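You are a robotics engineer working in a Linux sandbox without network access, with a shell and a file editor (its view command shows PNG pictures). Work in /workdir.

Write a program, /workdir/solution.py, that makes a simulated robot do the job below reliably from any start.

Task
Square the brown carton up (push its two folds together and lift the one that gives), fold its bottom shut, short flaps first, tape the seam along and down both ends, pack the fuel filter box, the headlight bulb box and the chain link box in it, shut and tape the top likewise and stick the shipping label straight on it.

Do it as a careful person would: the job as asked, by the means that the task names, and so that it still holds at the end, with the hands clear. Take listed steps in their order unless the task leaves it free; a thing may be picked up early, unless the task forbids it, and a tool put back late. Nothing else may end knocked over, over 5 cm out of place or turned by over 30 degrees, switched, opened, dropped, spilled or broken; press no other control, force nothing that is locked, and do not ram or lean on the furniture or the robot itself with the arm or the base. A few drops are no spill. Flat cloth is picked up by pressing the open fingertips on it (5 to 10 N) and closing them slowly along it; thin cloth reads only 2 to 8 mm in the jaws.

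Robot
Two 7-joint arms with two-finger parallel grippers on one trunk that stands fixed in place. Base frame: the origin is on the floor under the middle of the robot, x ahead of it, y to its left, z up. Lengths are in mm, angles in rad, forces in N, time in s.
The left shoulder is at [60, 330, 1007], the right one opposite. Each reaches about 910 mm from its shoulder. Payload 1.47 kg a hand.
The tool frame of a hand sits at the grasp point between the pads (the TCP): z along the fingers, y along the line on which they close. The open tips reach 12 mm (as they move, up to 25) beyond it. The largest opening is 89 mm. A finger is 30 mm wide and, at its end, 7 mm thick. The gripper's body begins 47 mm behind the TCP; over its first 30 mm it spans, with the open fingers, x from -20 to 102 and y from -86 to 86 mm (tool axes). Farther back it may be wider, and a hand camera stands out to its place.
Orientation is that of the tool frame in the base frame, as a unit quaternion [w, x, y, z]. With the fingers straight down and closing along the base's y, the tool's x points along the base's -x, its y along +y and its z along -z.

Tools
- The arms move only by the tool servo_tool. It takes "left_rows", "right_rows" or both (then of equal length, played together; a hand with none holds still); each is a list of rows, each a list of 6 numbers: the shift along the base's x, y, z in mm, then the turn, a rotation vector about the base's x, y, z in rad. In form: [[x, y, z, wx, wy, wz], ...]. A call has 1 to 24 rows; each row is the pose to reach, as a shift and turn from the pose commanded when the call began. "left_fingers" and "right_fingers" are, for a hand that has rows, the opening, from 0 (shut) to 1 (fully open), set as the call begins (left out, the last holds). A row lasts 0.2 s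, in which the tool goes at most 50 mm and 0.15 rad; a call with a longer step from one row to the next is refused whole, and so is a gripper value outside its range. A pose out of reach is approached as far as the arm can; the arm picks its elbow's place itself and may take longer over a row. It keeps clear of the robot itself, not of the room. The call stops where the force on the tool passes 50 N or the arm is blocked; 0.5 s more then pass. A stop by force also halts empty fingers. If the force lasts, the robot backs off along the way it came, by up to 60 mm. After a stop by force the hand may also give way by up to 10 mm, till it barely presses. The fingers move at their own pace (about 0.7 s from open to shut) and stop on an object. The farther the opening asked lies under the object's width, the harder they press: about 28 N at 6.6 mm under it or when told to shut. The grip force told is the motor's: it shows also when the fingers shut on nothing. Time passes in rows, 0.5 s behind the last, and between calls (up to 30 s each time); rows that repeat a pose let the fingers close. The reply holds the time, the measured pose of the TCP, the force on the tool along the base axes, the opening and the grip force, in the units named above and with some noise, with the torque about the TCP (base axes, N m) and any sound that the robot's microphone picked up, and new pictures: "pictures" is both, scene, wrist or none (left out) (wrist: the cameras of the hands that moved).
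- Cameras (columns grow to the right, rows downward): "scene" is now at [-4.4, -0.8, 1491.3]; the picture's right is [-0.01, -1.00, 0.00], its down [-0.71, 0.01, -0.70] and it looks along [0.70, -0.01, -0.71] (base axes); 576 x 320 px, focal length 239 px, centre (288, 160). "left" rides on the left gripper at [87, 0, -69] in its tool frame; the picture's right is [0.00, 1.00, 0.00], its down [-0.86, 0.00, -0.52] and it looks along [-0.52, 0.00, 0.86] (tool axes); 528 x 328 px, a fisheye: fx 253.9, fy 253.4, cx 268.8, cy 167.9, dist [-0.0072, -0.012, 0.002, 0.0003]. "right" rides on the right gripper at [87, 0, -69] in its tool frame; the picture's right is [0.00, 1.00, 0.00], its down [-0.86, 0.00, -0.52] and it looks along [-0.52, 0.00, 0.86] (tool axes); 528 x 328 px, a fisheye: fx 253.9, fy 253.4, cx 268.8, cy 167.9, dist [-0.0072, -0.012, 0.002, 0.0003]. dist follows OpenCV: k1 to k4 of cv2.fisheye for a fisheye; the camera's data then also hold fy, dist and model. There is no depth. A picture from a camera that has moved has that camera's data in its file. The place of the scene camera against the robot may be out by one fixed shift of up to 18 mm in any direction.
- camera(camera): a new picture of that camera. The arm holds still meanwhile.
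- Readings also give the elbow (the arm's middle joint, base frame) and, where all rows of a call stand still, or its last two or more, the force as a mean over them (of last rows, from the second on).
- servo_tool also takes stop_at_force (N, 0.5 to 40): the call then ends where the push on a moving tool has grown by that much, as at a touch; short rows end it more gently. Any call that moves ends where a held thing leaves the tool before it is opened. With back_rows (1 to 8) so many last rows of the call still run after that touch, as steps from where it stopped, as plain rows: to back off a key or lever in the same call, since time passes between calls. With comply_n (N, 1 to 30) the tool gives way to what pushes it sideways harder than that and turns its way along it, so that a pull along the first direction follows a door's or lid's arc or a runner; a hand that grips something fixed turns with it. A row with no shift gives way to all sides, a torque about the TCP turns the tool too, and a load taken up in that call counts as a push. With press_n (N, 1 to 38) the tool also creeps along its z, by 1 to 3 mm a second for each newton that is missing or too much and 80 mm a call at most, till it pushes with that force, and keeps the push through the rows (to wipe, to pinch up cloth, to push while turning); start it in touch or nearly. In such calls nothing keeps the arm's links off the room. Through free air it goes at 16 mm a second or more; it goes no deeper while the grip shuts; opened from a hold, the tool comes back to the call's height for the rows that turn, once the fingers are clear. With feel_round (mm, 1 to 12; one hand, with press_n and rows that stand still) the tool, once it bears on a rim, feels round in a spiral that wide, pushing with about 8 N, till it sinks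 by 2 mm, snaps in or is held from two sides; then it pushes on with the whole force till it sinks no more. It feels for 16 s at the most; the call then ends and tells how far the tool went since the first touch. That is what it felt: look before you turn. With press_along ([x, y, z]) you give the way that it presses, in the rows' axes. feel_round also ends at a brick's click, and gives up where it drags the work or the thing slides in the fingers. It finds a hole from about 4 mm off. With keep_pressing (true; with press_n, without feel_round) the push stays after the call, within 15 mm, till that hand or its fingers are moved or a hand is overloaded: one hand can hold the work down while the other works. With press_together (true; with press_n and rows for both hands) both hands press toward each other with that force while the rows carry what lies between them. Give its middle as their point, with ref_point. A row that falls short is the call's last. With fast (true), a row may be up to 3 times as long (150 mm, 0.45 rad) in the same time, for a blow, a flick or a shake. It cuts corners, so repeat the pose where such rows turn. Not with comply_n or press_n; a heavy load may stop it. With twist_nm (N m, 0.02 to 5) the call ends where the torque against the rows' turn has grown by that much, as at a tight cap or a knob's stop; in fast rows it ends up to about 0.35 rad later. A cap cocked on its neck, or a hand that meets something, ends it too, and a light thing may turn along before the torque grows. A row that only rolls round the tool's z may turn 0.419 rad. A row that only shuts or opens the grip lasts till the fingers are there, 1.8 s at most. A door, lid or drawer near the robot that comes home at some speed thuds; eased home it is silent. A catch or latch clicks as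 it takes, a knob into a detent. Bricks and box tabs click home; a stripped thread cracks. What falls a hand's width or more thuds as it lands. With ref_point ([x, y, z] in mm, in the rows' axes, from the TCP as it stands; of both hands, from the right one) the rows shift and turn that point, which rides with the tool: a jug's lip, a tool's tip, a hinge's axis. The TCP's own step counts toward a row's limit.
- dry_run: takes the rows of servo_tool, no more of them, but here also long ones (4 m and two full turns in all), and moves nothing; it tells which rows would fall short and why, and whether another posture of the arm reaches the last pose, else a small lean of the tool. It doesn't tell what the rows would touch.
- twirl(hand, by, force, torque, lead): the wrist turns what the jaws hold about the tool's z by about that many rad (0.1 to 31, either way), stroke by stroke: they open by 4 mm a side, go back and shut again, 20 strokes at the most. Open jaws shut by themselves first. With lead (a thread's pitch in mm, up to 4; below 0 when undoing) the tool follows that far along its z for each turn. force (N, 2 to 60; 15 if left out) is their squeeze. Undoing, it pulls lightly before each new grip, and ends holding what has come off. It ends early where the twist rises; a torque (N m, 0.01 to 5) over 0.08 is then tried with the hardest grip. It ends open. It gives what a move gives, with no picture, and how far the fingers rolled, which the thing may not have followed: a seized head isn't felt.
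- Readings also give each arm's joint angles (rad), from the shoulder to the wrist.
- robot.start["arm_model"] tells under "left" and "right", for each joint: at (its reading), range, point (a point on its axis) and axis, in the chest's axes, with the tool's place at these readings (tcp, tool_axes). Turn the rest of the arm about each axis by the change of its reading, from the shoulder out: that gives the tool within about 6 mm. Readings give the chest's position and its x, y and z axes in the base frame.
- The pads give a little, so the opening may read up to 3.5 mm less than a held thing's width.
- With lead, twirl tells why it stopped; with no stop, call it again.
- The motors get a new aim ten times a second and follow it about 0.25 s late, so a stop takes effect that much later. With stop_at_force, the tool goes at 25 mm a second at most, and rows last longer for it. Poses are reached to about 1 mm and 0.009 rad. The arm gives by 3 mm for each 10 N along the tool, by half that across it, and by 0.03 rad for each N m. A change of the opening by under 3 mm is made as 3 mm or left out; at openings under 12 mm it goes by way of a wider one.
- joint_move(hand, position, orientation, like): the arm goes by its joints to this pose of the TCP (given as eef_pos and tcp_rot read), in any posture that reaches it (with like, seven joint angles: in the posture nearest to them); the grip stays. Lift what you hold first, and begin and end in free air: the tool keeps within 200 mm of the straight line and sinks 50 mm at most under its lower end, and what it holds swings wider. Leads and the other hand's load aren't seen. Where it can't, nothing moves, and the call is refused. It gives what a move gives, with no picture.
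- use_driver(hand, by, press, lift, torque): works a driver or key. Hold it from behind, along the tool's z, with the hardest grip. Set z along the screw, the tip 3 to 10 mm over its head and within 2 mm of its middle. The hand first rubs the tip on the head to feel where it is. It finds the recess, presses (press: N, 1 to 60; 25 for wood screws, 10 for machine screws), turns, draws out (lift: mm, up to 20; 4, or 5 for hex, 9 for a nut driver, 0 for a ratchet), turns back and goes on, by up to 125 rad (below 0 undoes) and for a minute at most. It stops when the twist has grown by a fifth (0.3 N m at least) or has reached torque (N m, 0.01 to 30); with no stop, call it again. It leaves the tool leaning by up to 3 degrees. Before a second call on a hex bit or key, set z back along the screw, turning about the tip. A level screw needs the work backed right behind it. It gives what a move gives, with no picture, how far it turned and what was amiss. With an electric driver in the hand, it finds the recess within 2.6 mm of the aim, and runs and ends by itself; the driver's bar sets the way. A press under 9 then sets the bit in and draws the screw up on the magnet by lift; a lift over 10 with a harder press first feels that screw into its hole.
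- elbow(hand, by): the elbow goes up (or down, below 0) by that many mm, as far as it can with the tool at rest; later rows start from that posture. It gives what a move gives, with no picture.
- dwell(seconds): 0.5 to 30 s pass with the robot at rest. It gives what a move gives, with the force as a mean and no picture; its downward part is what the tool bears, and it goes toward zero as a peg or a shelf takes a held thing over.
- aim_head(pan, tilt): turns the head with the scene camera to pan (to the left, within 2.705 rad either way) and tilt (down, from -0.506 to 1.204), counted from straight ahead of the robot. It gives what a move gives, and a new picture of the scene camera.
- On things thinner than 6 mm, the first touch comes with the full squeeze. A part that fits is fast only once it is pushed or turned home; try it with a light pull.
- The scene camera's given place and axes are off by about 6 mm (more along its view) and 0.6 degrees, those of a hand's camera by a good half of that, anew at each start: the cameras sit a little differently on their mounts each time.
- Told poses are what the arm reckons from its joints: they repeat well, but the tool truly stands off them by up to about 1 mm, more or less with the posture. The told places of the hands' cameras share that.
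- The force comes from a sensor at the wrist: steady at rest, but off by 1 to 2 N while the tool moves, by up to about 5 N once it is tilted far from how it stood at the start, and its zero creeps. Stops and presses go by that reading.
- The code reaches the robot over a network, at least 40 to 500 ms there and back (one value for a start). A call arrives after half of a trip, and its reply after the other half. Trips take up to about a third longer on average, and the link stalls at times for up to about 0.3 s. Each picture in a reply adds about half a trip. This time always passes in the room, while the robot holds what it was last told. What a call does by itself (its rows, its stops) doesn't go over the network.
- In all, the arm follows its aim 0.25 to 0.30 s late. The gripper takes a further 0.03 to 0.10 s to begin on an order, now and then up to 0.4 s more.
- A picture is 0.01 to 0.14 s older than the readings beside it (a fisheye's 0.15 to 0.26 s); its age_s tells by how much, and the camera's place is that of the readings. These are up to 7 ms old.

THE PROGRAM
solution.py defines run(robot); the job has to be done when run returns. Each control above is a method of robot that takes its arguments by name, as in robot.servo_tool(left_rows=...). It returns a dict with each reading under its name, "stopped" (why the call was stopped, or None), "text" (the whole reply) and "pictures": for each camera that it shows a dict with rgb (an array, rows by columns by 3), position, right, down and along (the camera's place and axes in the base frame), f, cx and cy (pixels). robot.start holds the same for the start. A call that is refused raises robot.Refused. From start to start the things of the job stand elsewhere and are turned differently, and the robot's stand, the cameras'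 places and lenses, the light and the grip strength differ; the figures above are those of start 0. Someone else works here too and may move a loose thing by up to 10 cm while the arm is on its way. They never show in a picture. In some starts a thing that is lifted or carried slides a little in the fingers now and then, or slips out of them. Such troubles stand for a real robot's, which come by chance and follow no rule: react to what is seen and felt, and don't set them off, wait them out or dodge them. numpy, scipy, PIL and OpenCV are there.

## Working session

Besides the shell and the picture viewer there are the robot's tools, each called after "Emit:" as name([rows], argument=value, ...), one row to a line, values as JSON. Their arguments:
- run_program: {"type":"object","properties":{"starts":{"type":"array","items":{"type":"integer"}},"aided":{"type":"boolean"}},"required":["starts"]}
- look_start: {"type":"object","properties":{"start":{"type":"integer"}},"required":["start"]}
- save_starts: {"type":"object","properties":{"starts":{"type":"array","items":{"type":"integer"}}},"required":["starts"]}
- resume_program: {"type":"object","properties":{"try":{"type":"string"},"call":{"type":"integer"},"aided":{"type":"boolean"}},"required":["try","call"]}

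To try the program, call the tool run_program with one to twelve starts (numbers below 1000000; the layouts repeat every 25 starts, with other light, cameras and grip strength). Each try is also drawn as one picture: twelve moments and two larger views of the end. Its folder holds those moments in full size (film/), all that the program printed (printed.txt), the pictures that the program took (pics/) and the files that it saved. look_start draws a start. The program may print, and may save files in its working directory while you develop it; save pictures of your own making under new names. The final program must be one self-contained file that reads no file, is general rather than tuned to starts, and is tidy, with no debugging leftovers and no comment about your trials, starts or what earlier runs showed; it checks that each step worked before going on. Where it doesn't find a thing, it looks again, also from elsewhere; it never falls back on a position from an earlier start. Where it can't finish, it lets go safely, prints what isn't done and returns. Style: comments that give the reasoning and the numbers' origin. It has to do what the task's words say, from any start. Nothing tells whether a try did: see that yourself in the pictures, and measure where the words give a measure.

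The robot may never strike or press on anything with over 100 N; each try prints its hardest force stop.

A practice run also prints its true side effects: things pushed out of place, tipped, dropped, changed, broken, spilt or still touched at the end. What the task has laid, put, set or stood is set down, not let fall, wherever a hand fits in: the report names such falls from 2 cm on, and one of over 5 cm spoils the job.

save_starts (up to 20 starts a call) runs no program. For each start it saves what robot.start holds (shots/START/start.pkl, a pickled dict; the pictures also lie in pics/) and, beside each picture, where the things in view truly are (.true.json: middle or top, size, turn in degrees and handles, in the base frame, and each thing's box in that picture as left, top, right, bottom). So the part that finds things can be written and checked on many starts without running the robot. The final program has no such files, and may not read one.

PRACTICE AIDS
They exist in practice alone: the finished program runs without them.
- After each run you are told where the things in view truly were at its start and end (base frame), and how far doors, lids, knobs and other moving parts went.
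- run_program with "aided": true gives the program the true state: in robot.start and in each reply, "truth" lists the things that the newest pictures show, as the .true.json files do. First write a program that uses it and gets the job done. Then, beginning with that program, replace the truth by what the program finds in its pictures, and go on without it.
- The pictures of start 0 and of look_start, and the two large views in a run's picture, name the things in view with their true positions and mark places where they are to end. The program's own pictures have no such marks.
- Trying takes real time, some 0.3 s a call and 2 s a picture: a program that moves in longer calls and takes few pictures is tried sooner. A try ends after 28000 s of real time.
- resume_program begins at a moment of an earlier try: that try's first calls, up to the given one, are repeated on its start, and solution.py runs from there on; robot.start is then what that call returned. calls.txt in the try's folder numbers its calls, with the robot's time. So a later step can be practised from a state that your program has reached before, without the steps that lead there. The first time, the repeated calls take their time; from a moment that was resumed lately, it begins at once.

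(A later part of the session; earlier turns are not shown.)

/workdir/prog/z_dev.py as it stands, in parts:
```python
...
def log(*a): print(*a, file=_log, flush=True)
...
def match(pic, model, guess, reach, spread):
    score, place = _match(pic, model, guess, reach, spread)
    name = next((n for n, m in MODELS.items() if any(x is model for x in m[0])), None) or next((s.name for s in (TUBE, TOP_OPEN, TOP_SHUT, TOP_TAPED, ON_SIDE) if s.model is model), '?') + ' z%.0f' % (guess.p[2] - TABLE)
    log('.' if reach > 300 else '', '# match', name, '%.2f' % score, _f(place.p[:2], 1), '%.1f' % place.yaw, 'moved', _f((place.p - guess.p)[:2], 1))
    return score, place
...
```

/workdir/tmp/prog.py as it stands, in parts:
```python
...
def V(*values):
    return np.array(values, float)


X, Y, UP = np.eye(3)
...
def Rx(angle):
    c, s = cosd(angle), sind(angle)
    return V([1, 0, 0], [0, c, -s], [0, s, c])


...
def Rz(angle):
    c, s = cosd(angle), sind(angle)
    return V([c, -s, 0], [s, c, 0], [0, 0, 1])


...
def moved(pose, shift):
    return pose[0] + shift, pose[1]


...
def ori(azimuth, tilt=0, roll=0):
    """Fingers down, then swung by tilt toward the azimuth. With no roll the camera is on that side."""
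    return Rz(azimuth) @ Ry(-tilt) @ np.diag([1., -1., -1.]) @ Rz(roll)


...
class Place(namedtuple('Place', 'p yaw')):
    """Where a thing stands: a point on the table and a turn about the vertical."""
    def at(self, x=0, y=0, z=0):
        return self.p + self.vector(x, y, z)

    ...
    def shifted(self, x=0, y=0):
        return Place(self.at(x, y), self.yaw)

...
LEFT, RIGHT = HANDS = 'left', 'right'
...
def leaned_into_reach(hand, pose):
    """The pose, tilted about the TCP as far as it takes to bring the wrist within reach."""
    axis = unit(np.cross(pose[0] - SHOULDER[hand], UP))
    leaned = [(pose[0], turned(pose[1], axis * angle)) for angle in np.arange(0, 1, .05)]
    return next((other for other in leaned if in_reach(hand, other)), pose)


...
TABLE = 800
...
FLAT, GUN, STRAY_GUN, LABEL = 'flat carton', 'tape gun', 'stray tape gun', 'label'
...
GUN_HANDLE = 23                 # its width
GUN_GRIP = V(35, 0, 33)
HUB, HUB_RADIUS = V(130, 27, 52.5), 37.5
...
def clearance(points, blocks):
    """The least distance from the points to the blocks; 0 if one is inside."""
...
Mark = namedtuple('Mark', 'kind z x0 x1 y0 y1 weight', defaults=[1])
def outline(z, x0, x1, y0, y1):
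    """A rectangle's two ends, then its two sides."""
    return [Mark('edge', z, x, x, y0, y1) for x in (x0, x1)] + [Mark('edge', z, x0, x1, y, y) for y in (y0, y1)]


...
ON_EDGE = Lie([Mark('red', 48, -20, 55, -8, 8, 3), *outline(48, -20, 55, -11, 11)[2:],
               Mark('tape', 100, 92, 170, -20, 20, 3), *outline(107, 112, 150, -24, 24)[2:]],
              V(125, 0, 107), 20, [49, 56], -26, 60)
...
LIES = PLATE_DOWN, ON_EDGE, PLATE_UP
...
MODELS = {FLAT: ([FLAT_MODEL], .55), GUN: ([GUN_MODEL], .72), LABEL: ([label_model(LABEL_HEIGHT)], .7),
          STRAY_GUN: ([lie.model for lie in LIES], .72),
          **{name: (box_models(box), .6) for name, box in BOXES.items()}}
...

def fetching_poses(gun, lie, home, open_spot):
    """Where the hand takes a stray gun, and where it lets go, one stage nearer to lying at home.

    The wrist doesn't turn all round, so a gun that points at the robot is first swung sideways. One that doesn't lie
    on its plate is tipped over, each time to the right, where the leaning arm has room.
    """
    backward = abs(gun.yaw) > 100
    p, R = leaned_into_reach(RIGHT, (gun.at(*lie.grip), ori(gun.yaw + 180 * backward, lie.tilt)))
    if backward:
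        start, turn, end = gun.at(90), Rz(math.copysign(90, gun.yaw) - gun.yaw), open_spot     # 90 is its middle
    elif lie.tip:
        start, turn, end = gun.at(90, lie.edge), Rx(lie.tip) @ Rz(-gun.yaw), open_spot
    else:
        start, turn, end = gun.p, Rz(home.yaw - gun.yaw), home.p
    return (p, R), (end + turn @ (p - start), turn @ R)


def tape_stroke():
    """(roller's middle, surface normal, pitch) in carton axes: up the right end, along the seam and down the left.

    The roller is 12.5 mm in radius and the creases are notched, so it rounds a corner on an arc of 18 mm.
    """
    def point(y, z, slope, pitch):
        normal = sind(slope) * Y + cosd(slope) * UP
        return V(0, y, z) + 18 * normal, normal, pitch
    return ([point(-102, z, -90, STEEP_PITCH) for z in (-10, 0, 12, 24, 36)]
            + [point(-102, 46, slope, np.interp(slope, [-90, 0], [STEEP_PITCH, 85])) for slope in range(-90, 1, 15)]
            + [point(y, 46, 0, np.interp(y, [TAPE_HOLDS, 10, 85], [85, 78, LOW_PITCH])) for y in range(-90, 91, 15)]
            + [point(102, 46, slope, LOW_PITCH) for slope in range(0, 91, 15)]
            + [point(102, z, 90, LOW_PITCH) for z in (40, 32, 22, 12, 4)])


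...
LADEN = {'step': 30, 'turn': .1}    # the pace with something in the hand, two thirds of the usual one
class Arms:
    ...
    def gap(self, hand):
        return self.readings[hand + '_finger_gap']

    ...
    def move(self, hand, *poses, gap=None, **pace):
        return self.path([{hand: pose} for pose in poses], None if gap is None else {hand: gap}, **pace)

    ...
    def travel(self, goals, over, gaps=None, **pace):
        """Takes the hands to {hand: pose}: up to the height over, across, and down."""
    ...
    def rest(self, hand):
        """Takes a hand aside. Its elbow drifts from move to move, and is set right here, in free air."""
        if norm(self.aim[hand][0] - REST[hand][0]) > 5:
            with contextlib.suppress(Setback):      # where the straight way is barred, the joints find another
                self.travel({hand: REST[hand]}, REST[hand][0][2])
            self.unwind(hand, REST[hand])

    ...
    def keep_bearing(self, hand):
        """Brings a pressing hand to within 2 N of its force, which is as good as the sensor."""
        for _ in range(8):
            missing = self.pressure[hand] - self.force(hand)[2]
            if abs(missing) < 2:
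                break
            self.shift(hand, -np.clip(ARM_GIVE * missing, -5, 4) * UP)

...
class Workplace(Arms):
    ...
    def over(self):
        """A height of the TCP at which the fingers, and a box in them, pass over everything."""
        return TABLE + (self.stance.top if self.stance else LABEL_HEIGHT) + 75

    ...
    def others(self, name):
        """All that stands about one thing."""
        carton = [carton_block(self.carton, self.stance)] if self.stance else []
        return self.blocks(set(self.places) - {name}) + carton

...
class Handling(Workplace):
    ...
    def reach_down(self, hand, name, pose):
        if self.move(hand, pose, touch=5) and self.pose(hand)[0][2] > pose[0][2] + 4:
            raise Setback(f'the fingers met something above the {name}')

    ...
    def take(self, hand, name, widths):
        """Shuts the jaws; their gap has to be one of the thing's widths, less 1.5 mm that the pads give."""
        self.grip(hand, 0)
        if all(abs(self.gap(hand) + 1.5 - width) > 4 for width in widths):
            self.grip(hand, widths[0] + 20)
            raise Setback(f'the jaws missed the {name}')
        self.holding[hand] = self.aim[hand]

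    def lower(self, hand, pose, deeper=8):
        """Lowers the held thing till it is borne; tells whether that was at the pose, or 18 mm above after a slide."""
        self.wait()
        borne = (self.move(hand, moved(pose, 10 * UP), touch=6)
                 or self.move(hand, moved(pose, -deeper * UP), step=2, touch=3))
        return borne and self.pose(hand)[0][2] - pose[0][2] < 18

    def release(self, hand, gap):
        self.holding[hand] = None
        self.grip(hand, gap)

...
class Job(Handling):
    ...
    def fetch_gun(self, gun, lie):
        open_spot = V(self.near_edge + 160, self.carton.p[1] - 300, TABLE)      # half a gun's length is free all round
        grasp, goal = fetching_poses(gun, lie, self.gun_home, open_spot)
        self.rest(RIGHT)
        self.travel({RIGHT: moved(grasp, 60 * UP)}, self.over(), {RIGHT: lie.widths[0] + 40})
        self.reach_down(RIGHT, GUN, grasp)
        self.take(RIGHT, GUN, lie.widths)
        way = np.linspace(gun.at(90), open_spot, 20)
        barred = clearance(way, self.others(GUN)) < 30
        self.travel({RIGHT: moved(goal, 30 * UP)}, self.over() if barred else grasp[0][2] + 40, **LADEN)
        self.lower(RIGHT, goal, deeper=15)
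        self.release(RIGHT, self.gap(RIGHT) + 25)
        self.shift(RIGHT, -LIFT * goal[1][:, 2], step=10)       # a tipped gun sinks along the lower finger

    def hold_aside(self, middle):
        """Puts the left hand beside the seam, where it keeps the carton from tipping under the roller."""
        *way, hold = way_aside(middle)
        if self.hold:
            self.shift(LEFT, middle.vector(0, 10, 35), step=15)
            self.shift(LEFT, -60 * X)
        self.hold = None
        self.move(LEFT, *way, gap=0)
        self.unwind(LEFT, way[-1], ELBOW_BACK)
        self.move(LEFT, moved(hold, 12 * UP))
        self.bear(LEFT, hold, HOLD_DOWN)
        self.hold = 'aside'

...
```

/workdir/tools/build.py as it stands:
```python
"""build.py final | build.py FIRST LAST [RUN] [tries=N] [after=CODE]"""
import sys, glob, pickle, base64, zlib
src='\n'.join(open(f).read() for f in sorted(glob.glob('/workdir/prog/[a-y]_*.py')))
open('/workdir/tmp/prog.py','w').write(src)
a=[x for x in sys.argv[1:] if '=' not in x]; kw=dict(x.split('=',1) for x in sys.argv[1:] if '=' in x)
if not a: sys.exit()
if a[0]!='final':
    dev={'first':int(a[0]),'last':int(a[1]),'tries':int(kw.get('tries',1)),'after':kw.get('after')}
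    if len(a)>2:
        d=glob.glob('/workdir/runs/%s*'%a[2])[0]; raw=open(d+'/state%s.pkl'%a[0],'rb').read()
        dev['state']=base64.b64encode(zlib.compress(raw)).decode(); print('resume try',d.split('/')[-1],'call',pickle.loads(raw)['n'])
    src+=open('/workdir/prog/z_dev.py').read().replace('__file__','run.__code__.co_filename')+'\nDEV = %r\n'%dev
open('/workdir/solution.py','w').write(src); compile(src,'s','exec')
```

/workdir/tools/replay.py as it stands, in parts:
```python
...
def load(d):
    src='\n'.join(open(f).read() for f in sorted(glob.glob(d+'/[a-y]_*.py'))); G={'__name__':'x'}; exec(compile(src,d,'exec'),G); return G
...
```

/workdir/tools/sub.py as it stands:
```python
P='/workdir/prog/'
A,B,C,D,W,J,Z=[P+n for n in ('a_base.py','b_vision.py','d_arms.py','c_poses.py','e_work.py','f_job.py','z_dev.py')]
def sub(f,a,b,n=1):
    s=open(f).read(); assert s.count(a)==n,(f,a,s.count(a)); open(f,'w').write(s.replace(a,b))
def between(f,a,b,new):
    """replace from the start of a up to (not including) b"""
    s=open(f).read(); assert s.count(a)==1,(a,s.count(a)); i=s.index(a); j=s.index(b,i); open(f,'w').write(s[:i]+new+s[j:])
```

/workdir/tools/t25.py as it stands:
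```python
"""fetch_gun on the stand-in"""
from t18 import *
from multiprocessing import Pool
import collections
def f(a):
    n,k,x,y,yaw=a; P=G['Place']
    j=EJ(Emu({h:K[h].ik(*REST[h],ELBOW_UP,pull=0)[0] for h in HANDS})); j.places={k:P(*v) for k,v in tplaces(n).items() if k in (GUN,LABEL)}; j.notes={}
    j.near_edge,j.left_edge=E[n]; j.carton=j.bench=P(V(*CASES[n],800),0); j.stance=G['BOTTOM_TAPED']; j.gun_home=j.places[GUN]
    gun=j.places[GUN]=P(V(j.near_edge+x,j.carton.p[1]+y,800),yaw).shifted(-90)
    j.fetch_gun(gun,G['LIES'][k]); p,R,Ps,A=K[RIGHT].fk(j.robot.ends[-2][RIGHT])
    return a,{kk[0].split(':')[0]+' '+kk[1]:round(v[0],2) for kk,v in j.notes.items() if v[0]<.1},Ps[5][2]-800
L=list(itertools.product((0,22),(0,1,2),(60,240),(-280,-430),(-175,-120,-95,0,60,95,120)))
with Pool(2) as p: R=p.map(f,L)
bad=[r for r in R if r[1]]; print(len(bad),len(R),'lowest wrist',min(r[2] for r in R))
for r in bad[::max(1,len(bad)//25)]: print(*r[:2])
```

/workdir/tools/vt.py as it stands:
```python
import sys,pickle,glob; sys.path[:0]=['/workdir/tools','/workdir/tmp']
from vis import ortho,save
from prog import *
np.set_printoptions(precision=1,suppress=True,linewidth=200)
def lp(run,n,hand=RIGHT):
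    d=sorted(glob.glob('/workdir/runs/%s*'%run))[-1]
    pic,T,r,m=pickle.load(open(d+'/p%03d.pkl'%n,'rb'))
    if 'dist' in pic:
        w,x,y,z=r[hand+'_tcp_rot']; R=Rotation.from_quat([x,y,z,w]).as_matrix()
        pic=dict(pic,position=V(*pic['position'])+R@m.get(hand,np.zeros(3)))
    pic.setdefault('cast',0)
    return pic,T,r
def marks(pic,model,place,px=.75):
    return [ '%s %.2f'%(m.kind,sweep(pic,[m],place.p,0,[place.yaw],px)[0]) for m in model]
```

```bash
cd /workdir/tools; python3 - <<'E'
from sub import *
between(D,"def fetching_poses(","def tape_stroke",'''def fetching_plan(gun, lie, home, open_spot):
    """One stage of a stray gun's way home: where it goes, and the poses for taking it, letting go and coming free.

    The wrist doesn't turn all round, so a gun that points at the robot is first swung sideways. One that doesn't lie
    on its plate is tipped over, each time to the right, where the leaning arm has room.
    """
    backward, target, tip = abs(gun.yaw) > 100, home, lie.tip
    if backward:
        target, tip = Place(open_spot, math.copysign(90, gun.yaw)).shifted(-GUN_MIDDLE), 0
    elif tip:
        target = Place(open_spot, 0).shifted(-GUN_MIDDLE, -lie.edge)
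    grasp = leaned_into_reach(RIGHT, (gun.at(*lie.grip), ori(gun.yaw + 180 * backward, lie.tilt)))
    turn = Rz(target.yaw - gun.yaw)
    end = open_spot + Rx(tip) @ (target.p + turn @ (grasp[0] - gun.p) - open_spot)
    return target, grasp, (end, Rx(tip) @ turn @ grasp[1]), (end + 20 * UP, turn @ grasp[1])


''')
sub(A,"GUN_GRIP = V(35","GUN_MIDDLE = 90\nGUN_GRIP = V(35")
between(J,"        grasp, goal = fetching_poses","    def hold_aside",'''        target, grasp, goal, free = fetching_plan(gun, lie, self.gun_home, open_spot)
        self.rest(RIGHT)
        self.travel({RIGHT: moved(grasp, 60 * UP)}, self.over(), {RIGHT: lie.widths[0] + 40})
        self.reach_down(RIGHT, GUN, grasp)
        self.take(RIGHT, GUN, lie.widths)
        barred = clearance(np.linspace(gun.at(GUN_MIDDLE), open_spot, 20), self.others(GUN)) < 30
        self.travel({RIGHT: moved(goal, 30 * UP)}, self.over() if barred else grasp[0][2] + 40, **LADEN)
        self.lower(RIGHT, goal, deeper=15)
        self.release(RIGHT, self.gap(RIGHT) + 45)
        self.places[GUN] = target
        self.move(RIGHT, free, turn=.07)        # as the hand comes upright, a tipped gun sinks off the lower finger

''')
E
cd ..; python3 tools/build.py 4 3 059_start101 'after=job.gun_home=job.places[GUN]; job.fetch_gun(job.gun_home, PLATE_DOWN._replace(edge=-85, tip=80)); job.tidy_gun()'; cat > tools/fl.sh <<'E'
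grep -v -e '^\..*wait' -e '^\..*trav' -e unwind -e '^\. #' -e locate /workdir/runs/$1*/log.txt | sed 's/l\[F[^]]*\]//; s/ [a-z]\{2,3\}[0-9]\{1,2\}\b//g; s/C [0-9,-]* y[-0-9]* t90//; s/ moved.*//' | awk '/tidy_gun/{k=4} /# match/{if(k>1){printf "%s %s %s | ",$(NF-2),$(NF-1),$NF; k--; if(k==1)print ""}; next} !/tidy_gun/{print}' | cut -c1-150
E
```

```text
resume try 059_start101 call 122
```

Emit:
resume_program(try="059_start101", call=122, aided=true)

```text
start 101: the program ran to its end; ended at 325 s after 36 calls; force stops 0; side effects: lot carton back bottom is still touched; lot carton front bottom is still touched; picture: runs/067_start101/film.png
truly, at the start (base frame, mm): fuel filter box middle [482.0, 37.0, 822.0], turned -139.0 degrees; brown carton inside top [558.0, -157.0, 878.0], turned -115.0 degrees; headlight bulb box middle [470.0, 201.0, 820.0], turned -16.0 degrees; chain link box middle [681.0, 206.0, 814.0], turned -151.0 degrees; shipping label middle [655.0, 67.0, 875.0], turned -78.0 degrees; brown carton back bottom flap middle [454.0, -274.0, 811.0], turned to 0.0 degrees (shut 90.0, open 0.0); brown carton right bottom flap middle [445.0, -303.0, 804.0], turned to -0.0 degrees (shut 90.0, open 0.0); brown carton front bottom flap middle [517.0, -138.0, 802.0], turned to 0.0 degrees (shut 90.0, open 0.0); brown carton left bottom flap middle [534.0, -112.0, 808.0], turned to 0.0 degrees (shut 90.0, open 0.0); brown carton back wall middle [533.0, -310.0, 811.0], turned to 178.0 degrees (shut 90.0, open 0.0); brown carton left wall middle [608.0, -147.0, 808.0], turned to 2.0 degrees (shut 90.0, open 0.0); label stand middle [673.0, 71.0, 837.0], turned -78.0 degrees
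truly, at the end (base frame, mm): brown carton middle [429.0, -187.0, 924.0], turned -90.0 degrees; fuel filter box middle [482.0, 37.0, 822.0], turned -139.0 degrees; brown carton inside top [506.0, -187.0, 966.0], turned -90.0 degrees; brown carton left bottom flap middle [505.0, -120.0, 969.0], turned to 89.5 degrees (shut 90.0, open 0.0); brown carton left wall middle [506.0, -82.0, 924.0], turned to 88.7 degrees (shut 90.0, open 0.0); brown carton front bottom flap middle [467.0, -187.0, 975.0], turned to 85.0 degrees (shut 90.0, open 0.0); brown carton back bottom flap middle [544.0, -191.0, 976.0], turned to 84.6 degrees (shut 90.0, open 0.0); brown carton back wall middle [582.0, -191.0, 924.0], turned to 91.3 degrees (shut 90.0, open 0.0); brown carton right bottom flap middle [506.0, -258.0, 969.0], turned to 89.5 degrees (shut 90.0, open 0.0); brown carton front top flap middle [428.0, -187.0, 838.0], turned to -0.6 degrees (shut 90.0, open 0.0); brown carton right wall middle [506.0, -296.0, 924.0], turned to 88.7 degrees (shut 90.0, open 0.0); brown carton back top flap middle [581.0, -191.0, 838.0], turned to 2.8 degrees (shut 90.0, open 0.0); brown carton right top flap middle [505.0, -296.0, 842.0], turned to -0.0 degrees (shut 90.0, open 0.0); label stand middle [673.0, 71.0, 837.0], turned -78.0 degrees; red tape gun middle [639.0, -558.0, 829.0], turned 11.0 degrees
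truly, parts that move: brown carton back bottom flap turns from 90 (shut) to 0 (open) degrees: 0 at the start, 0 to 90.3 on the way, 84.6 at the end; brown carton right bottom flap turns from 90 (shut) to 0 (open) degrees: -0 at the start, -0 to 90 on the way, 89.5 at the end; brown carton front bottom flap turns from 90 (shut) to 0 (open) degrees: 0 at the start, 0 to 90.3 on the way, 85 at the end; brown carton left bottom flap turns from 90 (shut) to 0 (open) degrees: 0 at the start, 0 to 90 on the way, 89.5 at the end; brown carton back wall turns from 90 (shut) to 0 (open) degrees: 178 at the start, 91.3 to 178 on the way, 91.3 at the end; brown carton left wall turns from 90 (shut) to 0 (open) degrees: 2 at the start, 2 to 88.7 on the way, 88.7 at the end; brown carton left top flap turns from 90 (shut) to 0 (open) degrees: 0 at the start, 0 to 0 on the way, 0 at the end; brown carton front top flap turns from 90 (shut) to 0 (open) degrees: -0.5 at the start, -0.6 to -0.5 on the way, -0.6 at the end
```

```bash
cd /workdir; bash tools/fl.sh 067 | head -60
```

```text
== END before 4 call 122
 127 reach_down:1082    R[583,-587,833|F -0.2,0.1,-0.1|g63]   
 128 take:1093 grip   R[584,-586,833|F -1.5,0.1,0.0|g22]   
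 131 lower:1102    R[508,-507,899|F 0.4,0.1,-3.6|g22]   
 132 lower:1103    R[508,-507,875|F -0.4,-0.2,-4.2|g22]   
 133 release:1108 grip   R[508,-507,874|F -0.5,0.0,-2.1|g68]   
 134 fetch_gun:1472    R[508,-507,909|F -0.2,-0.1,0.4|g67]   
0.89 464.3,-509.1 12.5 | 0.58 476.9,-502.5 8.0 | 0.64 464.1,-508.4 13.6 | 
 144 reach_down:1082    R[498,-501,833|F -0.2,-0.4,-0.3|g63]   
 145 take:1093 grip   R[499,-502,833|F -1.0,-0.1,-0.2|g22]  GUN 465,-509,829 y12 t0  
 148 lower:1102    R[583,-586,843|F 0.1,-0.1,-4.1|g22]  GUN 549,-593,838 y11 t0  
 149 lower:1103    R[584,-586,834|F -0.3,-0.1,-2.4|g22]  GUN 550,-592,829 y11 t0  touch
 150 release:1108 grip   R[584,-586,834|F -0.1,0.0,0.1|g67]   
 151 fetch_gun:1472    R[583,-587,852|F -0.5,0.4,-0.1|g67]  GUN 550,-592,829 y11 t0  
0.89 549.7,-589.8 10.5 | 0.61 563.6,-586.4 7.2 | 0.66 548.2,-590.1 11.3 | 
 157 dev:0      
```

```bash
cd /workdir; python3 tools/build.py 4 3 059_start101 'after=
home=job.gun_home=job.places[GUN]; c=job.carton; job.carton=c.shifted(y=-170)
job.fetch_gun(home, PLATE_DOWN._replace(edge=82, tip=-78))
job.fetch_gun(job.locate(STRAY_GUN, job.places[GUN]), ON_EDGE._replace(edge=26, tip=-60))
job.carton=c; job.gun_home=Place(V(660,-600,800),135)
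job.fetch_gun(job.locate(STRAY_GUN, job.places[GUN]), PLATE_UP._replace(tip=0))
job.gun_home=home; job.tidy_gun()'
```

```text
resume try 059_start101 call 122
```

Emit:
resume_program(try="059_start101", call=122, aided=true)

```text
start 101: the program ran to its end; ended at 511 s after 118 calls; force stops 0; side effects: lot carton back bottom is still touched; lot carton front bottom is still touched; picture: runs/068_start101/film.png
truly, at the start (base frame, mm): fuel filter box middle [482.0, 37.0, 822.0], turned -139.0 degrees; brown carton inside top [558.0, -157.0, 878.0], turned -115.0 degrees; headlight bulb box middle [470.0, 201.0, 820.0], turned -16.0 degrees; chain link box middle [681.0, 206.0, 814.0], turned -151.0 degrees; shipping label middle [655.0, 67.0, 875.0], turned -78.0 degrees; brown carton back bottom flap middle [454.0, -274.0, 811.0], turned to 0.0 degrees (shut 90.0, open 0.0); brown carton right bottom flap middle [445.0, -303.0, 804.0], turned to -0.0 degrees (shut 90.0, open 0.0); brown carton front bottom flap middle [517.0, -138.0, 802.0], turned to 0.0 degrees (shut 90.0, open 0.0); brown carton left bottom flap middle [534.0, -112.0, 808.0], turned to 0.0 degrees (shut 90.0, open 0.0); brown carton back wall middle [533.0, -310.0, 811.0], turned to 178.0 degrees (shut 90.0, open 0.0); brown carton left wall middle [608.0, -147.0, 808.0], turned to 2.0 degrees (shut 90.0, open 0.0); label stand middle [673.0, 71.0, 837.0], turned -78.0 degrees
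truly, at the end (base frame, mm): brown carton middle [433.0, -189.0, 924.0], turned -89.0 degrees; fuel filter box middle [482.0, 37.0, 822.0], turned -139.0 degrees; brown carton inside top [510.0, -187.0, 966.0], turned -89.0 degrees; brown carton left bottom flap middle [508.0, -120.0, 969.0], turned to 88.9 degrees (shut 90.0, open 0.0); brown carton front bottom flap middle [469.0, -188.0, 985.0], turned to 70.8 degrees (shut 90.0, open 0.0); brown carton back bottom flap middle [551.0, -190.0, 986.0], turned to 68.2 degrees (shut 90.0, open 0.0); brown carton left wall middle [508.0, -82.0, 924.0], turned to 88.6 degrees (shut 90.0, open 0.0); brown carton back wall middle [587.0, -189.0, 924.0], turned to 91.4 degrees (shut 90.0, open 0.0); brown carton right bottom flap middle [512.0, -258.0, 969.0], turned to 88.8 degrees (shut 90.0, open 0.0); brown carton right wall middle [512.0, -296.0, 924.0], turned to 88.6 degrees (shut 90.0, open 0.0); brown carton back top flap middle [586.0, -189.0, 838.0], turned to 1.8 degrees (shut 90.0, open 0.0); brown carton front top flap middle [434.0, -189.0, 838.0], turned to 0.7 degrees (shut 90.0, open 0.0); brown carton right top flap middle [512.0, -296.0, 842.0], turned to -0.0 degrees (shut 90.0, open 0.0); red tape gun middle [640.0, -558.0, 829.0], turned 11.0 degrees; label stand middle [673.0, 71.0, 837.0], turned -78.0 degrees
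truly, parts that move: brown carton back bottom flap turns from 90 (shut) to 0 (open) degrees: 0 at the start, 0 to 90.3 on the way, 68.2 at the end; brown carton right bottom flap turns from 90 (shut) to 0 (open) degrees: -0 at the start, -0 to 90 on the way, 88.8 at the end; brown carton front bottom flap turns from 90 (shut) to 0 (open) degrees: 0 at the start, 0 to 90.3 on the way, 70.8 at the end; brown carton left bottom flap turns from 90 (shut) to 0 (open) degrees: 0 at the start, 0 to 90 on the way, 88.9 at the end; brown carton back wall turns from 90 (shut) to 0 (open) degrees: 178 at the start, 91.4 to 178 on the way, 91.4 at the end; brown carton left wall turns from 90 (shut) to 0 (open) degrees: 2 at the start, 2 to 88.6 on the way, 88.6 at the end; brown carton left top flap turns from 90 (shut) to 0 (open) degrees: 0 at the start, 0 to 0 on the way, 0 at the end; brown carton front top flap turns from 90 (shut) to 0 (open) degrees: -0.5 at the start, -1.8 to 0.9 on the way, 0.7 at the end
```

```bash
cd /workdir; bash tools/fl.sh 068 | head -70
```

```text
== END before 4 call 122
 127 reach_down:1082    R[584,-586,832|F -0.2,-0.1,-0.4|g63]   
 128 take:1093 grip   R[584,-586,833|F 0.6,-0.3,-0.1|g22]   
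 131 lower:1102    R[508,-644,896|F -0.2,-0.1,-3.8|g22] ftf-2   
 132 lower:1103    R[508,-644,882|F -0.3,0.4,-1.6|g22]   touch
 133 release:1108 grip   R[509,-644,882|F -0.1,0.1,-0.1|g67]   
 134 fetch_gun:1472    R[508,-644,907|F -0.5,-0.4,0.3|g67]   
 142 reach_down:1082    R[552,-626,907|F -0.6,-0.3,-0.2|g89]   
 143 take:1093 grip   R[552,-626,908|F -0.3,-0.1,2.4|g55]   
 146 lower:1102    R[598,-580,886|F -0.5,0.2,-4.0|g54]   
 147 lower:1103    R[598,-580,878|F 0.0,0.0,-2.8|g54]   touch
 148 release:1108 grip   R[598,-580,877|F -0.1,0.1,-1.3|g89]   
 149 fetch_gun:1472    R[599,-579,895|F -0.3,0.3,0.2|g89]   
 157 reach_down:1082    R[499,-622,833|F -0.2,0.0,0.3|g63]   
 158 take:1093 grip   R[499,-622,833|F -0.2,-0.3,-0.3|g22]   
 160 fetch_gun:1468 trav   R[644,-585,862|F -0.2,-0.2,-4.0|g22] !q -0.1,0.7,-0.5,1.4,0.4,1.1,-3.0   
 162 lower:1102    R[644,-585,842|F -0.4,-0.6,-3.7|g22] !q -0.0,0.8,-0.5,1.4,0.4,1.1,-3.0   
 163 lower:1103    R[645,-585,833|F -0.3,0.3,-3.4|g22] !q -0.1,0.8,-0.5,1.4,0.4,1.1,-3.0   touch
 164 release:1108 grip   R[644,-584,833|F -0.1,0.1,-0.2|g67] !q -0.0,0.8,-0.5,1.4,0.4,1.0,-3.0   
 165 fetch_gun:1472    R[643,-584,853|F -0.2,-0.2,0.2|g67] !q -0.0,0.7,-0.5,1.4,0.4,1.1,-3.0   
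0.51 659.5,-599.5 135.3 | 0.62 669.0,-610.0 132.0 | 0.93 658.9,-598.9 134.8 | 
 175 reach_down:1082    R[643,-584,832|F -0.3,0.2,0.2|g63]   
 176 take:1093 grip   R[643,-584,833|F 0.4,-0.4,0.5|g22]  GUN 660,-601,821 y135 t176  
 179 lower:1102    R[563,-558,843|F -0.3,0.0,-3.8|g22]  GUN 563,-582,831 y90 t177  
 180 lower:1103    R[564,-558,834|F 0.2,0.4,-3.6|g22]  GUN 564,-581,822 y90 t177  touch
 181 release:1108 grip   R[563,-558,834|F -0.3,-0.3,0.1|g67]  GUN 563,-582,821 y91 t176  
 182 fetch_gun:1472   R[562,-557,852|F -0.6,0.1,-0.1|g67]   
0.54 562.3,-580.1 90.5 | 0.62 562.3,-581.6 89.8 | 0.93 563.0,-579.4 90.5 | 
 192 reach_down:1082    R[562,-557,832|F -0.3,0.0,0.2|g63]   
 193 take:1093 grip   R[562,-557,833|F 0.3,0.0,0.2|g22]  GUN 562,-582,821 y90 t176  
 196 lower:1102    R[495,-504,897|F -0.3,-0.3,-3.4|g22]  GUN 470,-493,894 y-3 t103  
 197 lower:1103   R[494,-504,885|F -0.3,0.0,-3.3|g22]  GUN 469,-493,882 y-3 t102  touch
 198 release:1108 grip  R[495,-504,885|F -1.2,0.1,0.3|g67]  GUN 460,-487,858 y-12 t90  
 199 fetch_gun:1472   R[496,-504,907|F -0.4,0.2,0.1|g67]  GUN 441,-492,830 y-9 t90  
0.47 420.6,-486.0 -14.0 | 0.80 413.6,-475.2 -10.9 | 0.50 425.8,-476.0 -12.0 | 
 209 reach_down:1082    R[536,-498,908|F -0.3,-0.3,0.2|g89]   
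 210 take:1093 grip   R[536,-498,908|F -0.8,-0.6,2.5|g54]  GUN 444,-482,831 y-9 t90  
 213 lower:1102    R[598,-569,886|F -0.6,-0.1,-3.7|g54]  GUN 504,-501,848 y-19 t30  
 214 lower:1103   R[598,-569,872|F -0.3,-0.1,-2.3|g54]  GUN 504,-502,834 y-19 t30  touch
 215 release:1108 grip  R[598,-569,872|F -0.3,-0.8,-1.0|g89]  GUN 503,-508,834 y-21 t20  
 216 fetch_gun:1472   R[599,-569,896|F -0.5,-0.2,0.2|g89]  GUN 501,-515,829 y-22 t0  
0.89 500.0,-511.9 -22.3 | 0.58 491.7,-508.4 -17.7 | 0.66 501.0,-511.5 -21.7 | 
 226 reach_down:1082   R[532,-525,832|F -0.7,-0.6,0.4|g63]   
 227 take:1093 grip  R[532,-525,833|F -1.1,0.0,0.5|g22]  GUN 502,-513,829 y-23 t0  
 230 lower:1102    R[584,-586,842|F -0.1,-0.3,-3.8|g22]  GUN 551,-592,839 y11 t0  
 231 lower:1103   R[584,-586,833|F -1.2,0.0,-1.4|g22]  GUN 552,-593,829 y11 t0  touch
 232 release:1108 grip  R[584,-586,833|F -0.2,-0.2,0.1|g67]  GUN 552,-593,829 y11 t0  
 233 fetch_gun:1472   R[583,-585,853|F -0.3,-0.2,0.6|g67]   
0.89 551.4,-591.0 11.0 | 0.60 536.7,-593.9 11.3 | 0.66 551.4,-591.1 9.4 | 
 239 dev:0     
```

```bash
cd /workdir/tools; python3 - <<'E'
from sub import *
sub(J,"self.near_edge + 160, self.carton.p[1] - 300, TABLE)      #","self.near_edge + 185, self.carton.p[1] - 300, TABLE)      #")
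sub(J,"""a tipped gun sinks off the lower finger
""","""a tipped gun sinks off the lower finger
        if self.hold:
            self.keep_bearing(LEFT)
""")
sub(B,"""               Mark('tape', 100, 92, 170, -20, 20, 3), *outline(107, 112, 150, -24, 24)[2:]],""",
"""               Mark('tape', 100, 92, 170, -20, 20, 3), *outline(107, 112, 150, -24, 24)[2:],
               Mark('edge', 22, -57, -57, -8, 8), Mark('tape', 152, 203, 217, -20, 20, .5)],""")
E
cd ..; python3 tools/build.py; cd tools; python3 t25.py; grep -n "pict" ../runs/068_start101/log.txt | grep -o "^[0-9]*:. [0-9]* [a-z_]*" | tr '\n' ' '; python3 - <<'E'
from vt import *
for run,n,c,reach in [('064_start136',585,(730,-500),120),('064_start136',588,(610,-380),330),('058_start121',244,(380,-620),120),('068',137,(470,-640),120),('068',202,(470,-440),120)]:
    pic,T,r=lp(run,n); d=glob.glob('/workdir/runs/%s*'%run)[0]; pic['cast']=pickle.load(open(d+'/state4.pkl','rb'))['job']['cast'][RIGHT]
    s,p=match(pic,ON_EDGE.model,Place(V(*c,800),0),reach,180); print(run,'%.2f'%s,p.p[:2],'%.0f'%p.yaw,T.get('red tape gun',{}).get('handles'),[m[-4:] for m in marks(pic,ON_EDGE.model,p)])
E
```

```text
0 168 lowest wrist 173.5957190384437
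16:. 137 locate 33:. 152 locate 52:. 168 locate 57:. 170 tidy_gun 75:. 185 locate 80:. 187 tidy_gun 98:. 202 locate 102:. 204 tidy_gun 120:. 219 locate 124:. 221 tidy_gun 142:. 236 locate 146:. 238 tidy_gun 064_start136 0.81 [ 775.8 -498.9] -176 [[778.0, -498.0, 832.0]] ['1.00', '0.53', '0.82', '0.93', '0.83', '0.72', '0.17', '0.99']
064_start136 0.79 [ 775.4 -490.3] -172 [[778.0, -498.0, 832.0]] ['1.00', '0.73', '0.55', '0.67', '0.86', '0.66', '0.90', '0.73']
058_start121 0.69 [ 339.7 -591.5] 8 None ['0.97', '0.73', '0.62', '0.67', '0.82', '0.63', '0.18', '0.00']
068 0.79 [ 437.4 -625.9] 1 None ['1.00', '0.40', '0.70', '0.77', '0.88', '0.76', '0.89', '0.35']
068 0.78 [ 443.3 -485.5] -9 None ['1.00', '0.47', '0.75', '0.63', '0.85', '0.77', '0.91', '0.62']
```

```bash
cd /workdir/tools; python3 - <<'E'
from sub import *
sub(B,"Mark('edge', 22, -57, -57, -8, 8), Mark('tape', 152, 203, 217, -20, 20, .5)]","Mark('edge', 22, -57, -57, -8, 8, .6), Mark('tape', 152, 203, 217, -20, 20, .3)]")
sub(B,"STRAY_GUN: ([lie.model for lie in LIES], .72)","STRAY_GUN: ([lie.model for lie in LIES], .7)")
E
cd ..; python3 tools/build.py; cd tools; python3 - <<'E'
from vt import *
for run,n,c,reach in [('064_start136',585,(730,-500),120),('058_start121',244,(380,-620),120),('068',137,(470,-640),120),('068',202,(470,-440),120)]:
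    pic,T,r=lp(run,n); d=glob.glob('/workdir/runs/%s*'%run)[0]; pic['cast']=pickle.load(open(d+'/state4.pkl','rb'))['job']['cast'][RIGHT]
    s,p=match(pic,ON_EDGE.model,Place(V(*c,800),0),reach,180); print(run,'%.2f'%s,p.p[:2],'%.0f'%p.yaw)
E
python3 lint.py; cd ..; rm -rf prog_v7; cp -r prog prog_v7; python3 tools/build.py final
```

```text
064_start136 0.83 [ 774.9 -498.2] -175
058_start121 0.72 [ 339.7 -591.5] 8
068 0.80 [ 437.4 -634.3] 4
068 0.78 [ 442.5 -485.4] -10
unused ['run', '_']
undefined ['why'] []
long [] 1719 lines
```

Emit:
run_program(starts=[150,151,152,153,154,155,156,157,158,159,160,161])

```text
start 150: the program ran to its end; ended at 1264 s after 795 calls; force stops 0; side effects: none; picture: runs/069_start150/film.png
truly, at the start (base frame, mm): brown carton middle [658.0, -162.0, 802.0], turned -97.0 degrees; fuel filter box middle [599.0, 229.0, 822.0], turned 31.0 degrees; brown carton inside top [616.0, -157.0, 878.0], turned -97.0 degrees; headlight bulb box middle [574.0, 91.0, 820.0], turned 75.0 degrees; chain link box middle [738.0, 246.0, 814.0], turned -139.0 degrees; shipping label middle [673.0, 78.0, 875.0], turned -91.0 degrees; brown carton back bottom flap middle [554.0, -300.0, 811.0], turned to 0.0 degrees (shut 90.0, open 0.0); brown carton front bottom flap middle [572.0, -152.0, 802.0], turned to 0.0 degrees (shut 90.0, open 0.0); brown carton left bottom flap middle [580.0, -122.0, 808.0], turned to 0.0 degrees (shut 90.0, open 0.0); brown carton back wall middle [639.0, -311.0, 811.0], turned to 178.0 degrees (shut 90.0, open 0.0); brown carton left wall middle [662.0, -133.0, 808.0], turned to 2.0 degrees (shut 90.0, open 0.0); brown carton back top flap middle [725.0, -322.0, 811.0], turned to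 0.0 degrees (shut 90.0, open 0.0); brown carton left top flap middle [744.0, -143.0, 808.0], turned to 0.0 degrees (shut 90.0, open 0.0); brown carton front top flap middle [744.0, -173.0, 802.0], turned to 0.0 degrees (shut 90.0, open 0.0)
truly, at the end (base frame, mm): brown carton middle [628.0, -178.0, 850.0], turned -91.0 degrees; shipping label middle [584.0, -180.0, 900.0], turned -179.0 degrees; label stand middle [691.0, 78.0, 837.0], turned -91.0 degrees; brown carton left wall middle [553.0, -72.0, 850.0], turned to 88.7 degrees (shut 90.0, open 0.0); red tape gun middle [663.0, -568.0, 829.0], turned 22.0 degrees; brown carton back top flap middle [513.0, -180.0, 898.0], turned to 90.0 degrees (shut 90.0, open 0.0); brown carton front top flap middle [590.0, -177.0, 898.0], turned to 90.1 degrees (shut 90.0, open 0.0); brown carton left bottom flap middle [553.0, -110.0, 805.0], turned to 89.7 degrees (shut 90.0, open 0.0); brown carton back wall middle [474.0, -179.0, 850.0], turned to 91.3 degrees (shut 90.0, open 0.0); brown carton right wall middle [550.0, -285.0, 850.0], turned to 88.7 degrees (shut 90.0, open 0.0); brown carton right top flap middle [550.0, -247.0, 894.0], turned to 89.7 degrees (shut 90.0, open 0.0)
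truly, parts that move: brown carton back bottom flap turns from 90 (shut) to 0 (open) degrees: 0 at the start, 0 to 90.3 on the way, 90 at the end; brown carton front bottom flap turns from 90 (shut) to 0 (open) degrees: 0 at the start, 0 to 90.3 on the way, 90 at the end; brown carton left bottom flap turns from 90 (shut) to 0 (open) degrees: 0 at the start, 0 to 90.3 on the way, 89.7 at the end; brown carton back wall turns from 90 (shut) to 0 (open) degrees: 178 at the start, 45 to 178 on the way, 91.3 at the end; brown carton left wall turns from 90 (shut) to 0 (open) degrees: 2 at the start, 2 to 135 on the way, 88.7 at the end; brown carton back top flap turns from 90 (shut) to 0 (open) degrees: 0 at the start, -1.2 to 90.3 on the way, 90 at the end; brown carton left top flap turns from 90 (shut) to 0 (open) degrees: 0 at the start, 0 to 90 on the way, 89.7 at the end; brown carton front top flap turns from 90 (shut) to 0 (open) degrees: 0 at the start, -1.5 to 90.3 on the way, 90.1 at the end
Could not tape the bottom: the tape does not run along the seam and down both ends
Could not pack the headlight bulb box: the jaws missed the headlight bulb box
The carton is packed, taped and labelled.

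start 151: the program ran to its end; ended at 1014 s after 569 calls; force stops 0; side effects: none; picture: runs/069_start151/film.png
truly, at the start (base frame, mm): brown carton middle [596.0, -174.0, 802.0], turned -115.0 degrees; fuel filter box middle [482.0, 37.0, 822.0], turned -139.0 degrees; brown carton inside top [558.0, -157.0, 878.0], turned -115.0 degrees; headlight bulb box middle [470.0, 201.0, 820.0], turned -16.0 degrees; chain link box middle [681.0, 206.0, 814.0], turned -151.0 degrees; shipping label middle [655.0, 67.0, 875.0], turned -78.0 degrees; brown carton back bottom flap middle [454.0, -274.0, 811.0], turned to 0.0 degrees (shut 90.0, open 0.0); brown carton right bottom flap middle [445.0, -303.0, 804.0], turned to -0.0 degrees (shut 90.0, open 0.0); brown carton front bottom flap middle [517.0, -138.0, 802.0], turned to 0.0 degrees (shut 90.0, open 0.0); brown carton back wall middle [533.0, -310.0, 811.0], turned to 178.0 degrees (shut 90.0, open 0.0); brown carton left bottom flap middle [534.0, -112.0, 808.0], turned to 0.0 degrees (shut 90.0, open 0.0); brown carton left wall middle [608.0, -147.0, 808.0], turned to 2.0 degrees (shut 90.0, open 0.0); label stand middle [673.0, 71.0, 837.0], turned -78.0 degrees; brown carton back top flap middle [611.0, -347.0, 811.0], turned to 0.0 degrees (shut 90.0, open 0.0); brown carton front top flap middle [674.0, -211.0, 802.0], turned to 0.0 degrees (shut 90.0, open 0.0); brown carton left top flap middle [683.0, -182.0, 808.0], turned to 0.0 degrees (shut 90.0, open 0.0)
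truly, at the end (base frame, mm): brown carton middle [584.0, -189.0, 850.0], turned -91.0 degrees; shipping label middle [537.0, -189.0, 900.0], turned 180.0 degrees; label stand middle [673.0, 71.0, 837.0], turned -78.0 degrees; brown carton left top flap middle [508.0, -121.0, 894.0], turned to 89.7 degrees (shut 90.0, open 0.0); brown carton left wall middle [508.0, -82.0, 850.0], turned to 88.9 degrees (shut 90.0, open 0.0); red tape gun middle [632.0, -563.0, 829.0], turned 11.0 degrees; brown carton front top flap middle [546.0, -188.0, 898.0], turned to 90.0 degrees (shut 90.0, open 0.0); brown carton left bottom flap middle [508.0, -121.0, 805.0], turned to 89.7 degrees (shut 90.0, open 0.0); brown carton back top flap middle [468.0, -190.0, 898.0], turned to 90.0 degrees (shut 90.0, open 0.0); brown carton right wall middle [506.0, -296.0, 850.0], turned to 88.9 degrees (shut 90.0, open 0.0); brown carton right top flap middle [506.0, -258.0, 894.0], turned to 89.7 degrees (shut 90.0, open 0.0); brown carton back wall middle [430.0, -190.0, 850.0], turned to 91.1 degrees (shut 90.0, open 0.0)
truly, parts that move: brown carton back bottom flap turns from 90 (shut) to 0 (open) degrees: 0 at the start, 0 to 90.3 on the way, 90 at the end; brown carton right bottom flap turns from 90 (shut) to 0 (open) degrees: -0 at the start, -0 to 90 on the way, 89.7 at the end; brown carton front bottom flap turns from 90 (shut) to 0 (open) degrees: 0 at the start, 0 to 90.3 on the way, 90 at the end; brown carton back wall turns from 90 (shut) to 0 (open) degrees: 178 at the start, 45 to 178 on the way, 91.1 at the end; brown carton left bottom flap turns from 90 (shut) to 0 (open) degrees: 0 at the start, 0 to 90 on the way, 89.7 at the end; brown carton left wall turns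 from 90 (shut) to 0 (open) degrees: 2 at the start, 2 to 135 on the way, 88.9 at the end; brown carton back top flap turns from 90 (shut) to 0 (open) degrees: 0 at the start, -0.5 to 90.3 on the way, 90 at the end; brown carton front top flap turns from 90 (shut) to 0 (open) degrees: 0 at the start, -0.7 to 90.3 on the way, 90 at the end
The carton is packed, taped and labelled.

start 152: the program ran to its end; ended at 1394 s after 727 calls; force stops 0; side effects: none; picture: runs/069_start152/film.png
truly, at the start (base frame, mm): brown carton middle [550.0, -185.0, 802.0], turned -90.0 degrees; fuel filter box middle [477.0, 179.0, 822.0], turned -147.0 degrees; brown carton inside top [508.0, -185.0, 878.0], turned -90.0 degrees; headlight bulb box middle [433.0, 63.0, 820.0], turned -59.0 degrees; chain link box middle [627.0, 164.0, 814.0], turned -51.0 degrees; shipping label middle [622.0, 40.0, 875.0], turned -90.0 degrees; brown carton back bottom flap middle [464.0, -335.0, 811.0], turned to 0.0 degrees (shut 90.0, open 0.0); brown carton front bottom flap middle [464.0, -185.0, 802.0], turned to 0.0 degrees (shut 90.0, open 0.0); brown carton left bottom flap middle [468.0, -155.0, 808.0], turned to 0.0 degrees (shut 90.0, open 0.0); brown carton back wall middle [550.0, -335.0, 811.0], turned to 178.0 degrees (shut 90.0, open 0.0); brown carton left wall middle [550.0, -155.0, 808.0], turned to 2.0 degrees (shut 90.0, open 0.0); label stand middle [640.0, 40.0, 837.0], turned -90.0 degrees; brown carton back top flap middle [636.0, -335.0, 811.0], turned to 0.0 degrees (shut 90.0, open 0.0); brown carton left top flap middle [632.0, -155.0, 808.0], turned to 0.0 degrees (shut 90.0, open 0.0); brown carton front top flap middle [636.0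, -185.0, 802.0], turned to 0.0 degrees (shut 90.0, open 0.0)
truly, at the end (base frame, mm): brown carton middle [586.0, -181.0, 850.0], turned -90.0 degrees; shipping label middle [540.0, -180.0, 900.0], turned -179.0 degrees; label stand middle [640.0, 40.0, 837.0], turned -90.0 degrees; brown carton left top flap middle [509.0, -112.0, 894.0], turned to 89.7 degrees (shut 90.0, open 0.0); brown carton left wall middle [509.0, -74.0, 850.0], turned to 89.6 degrees (shut 90.0, open 0.0); red tape gun middle [549.0, -580.0, 829.0], turned 9.0 degrees; brown carton front top flap middle [547.0, -181.0, 898.0], turned to 90.0 degrees (shut 90.0, open 0.0); brown carton back top flap middle [470.0, -181.0, 898.0], turned to 89.9 degrees (shut 90.0, open 0.0); brown carton back wall middle [432.0, -181.0, 850.0], turned to 90.4 degrees (shut 90.0, open 0.0); brown carton right wall middle [508.0, -288.0, 850.0], turned to 89.6 degrees (shut 90.0, open 0.0); brown carton right top flap middle [508.0, -250.0, 894.0], turned to 89.7 degrees (shut 90.0, open 0.0)
truly, parts that move: brown carton back bottom flap turns from 90 (shut) to 0 (open) degrees: 0 at the start, 0 to 90.3 on the way, 90 at the end; brown carton front bottom flap turns from 90 (shut) to 0 (open) degrees: 0 at the start, 0 to 90.3 on the way, 90 at the end; brown carton left bottom flap turns from 90 (shut) to 0 (open) degrees: 0 at the start, 0 to 90 on the way, 89.7 at the end; brown carton back wall turns from 90 (shut) to 0 (open) degrees: 178 at the start, 45 to 178 on the way, 90.4 at the end; brown carton left wall turns from 90 (shut) to 0 (open) degrees: 2 at the start, 2 to 135 on the way, 89.6 at the end; brown carton back top flap turns from 90 (shut) to 0 (open) degrees: 0 at the start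, -1 to 90.3 on the way, 89.9 at the end; brown carton left top flap turns from 90 (shut) to 0 (open) degrees: 0 at the start, 0 to 90 on the way, 89.7 at the end; brown carton front top flap turns from 90 (shut) to 0 (open) degrees: 0 at the start, -1.2 to 90.3 on the way, 90 at the end
Could not tape the bottom: the tape does not run along the seam and down both ends
The carton is packed, taped and labelled.

start 153: the program ran to its end; ended at 1228 s after 627 calls; force stops 0; side effects: none; picture: runs/069_start153/film.png
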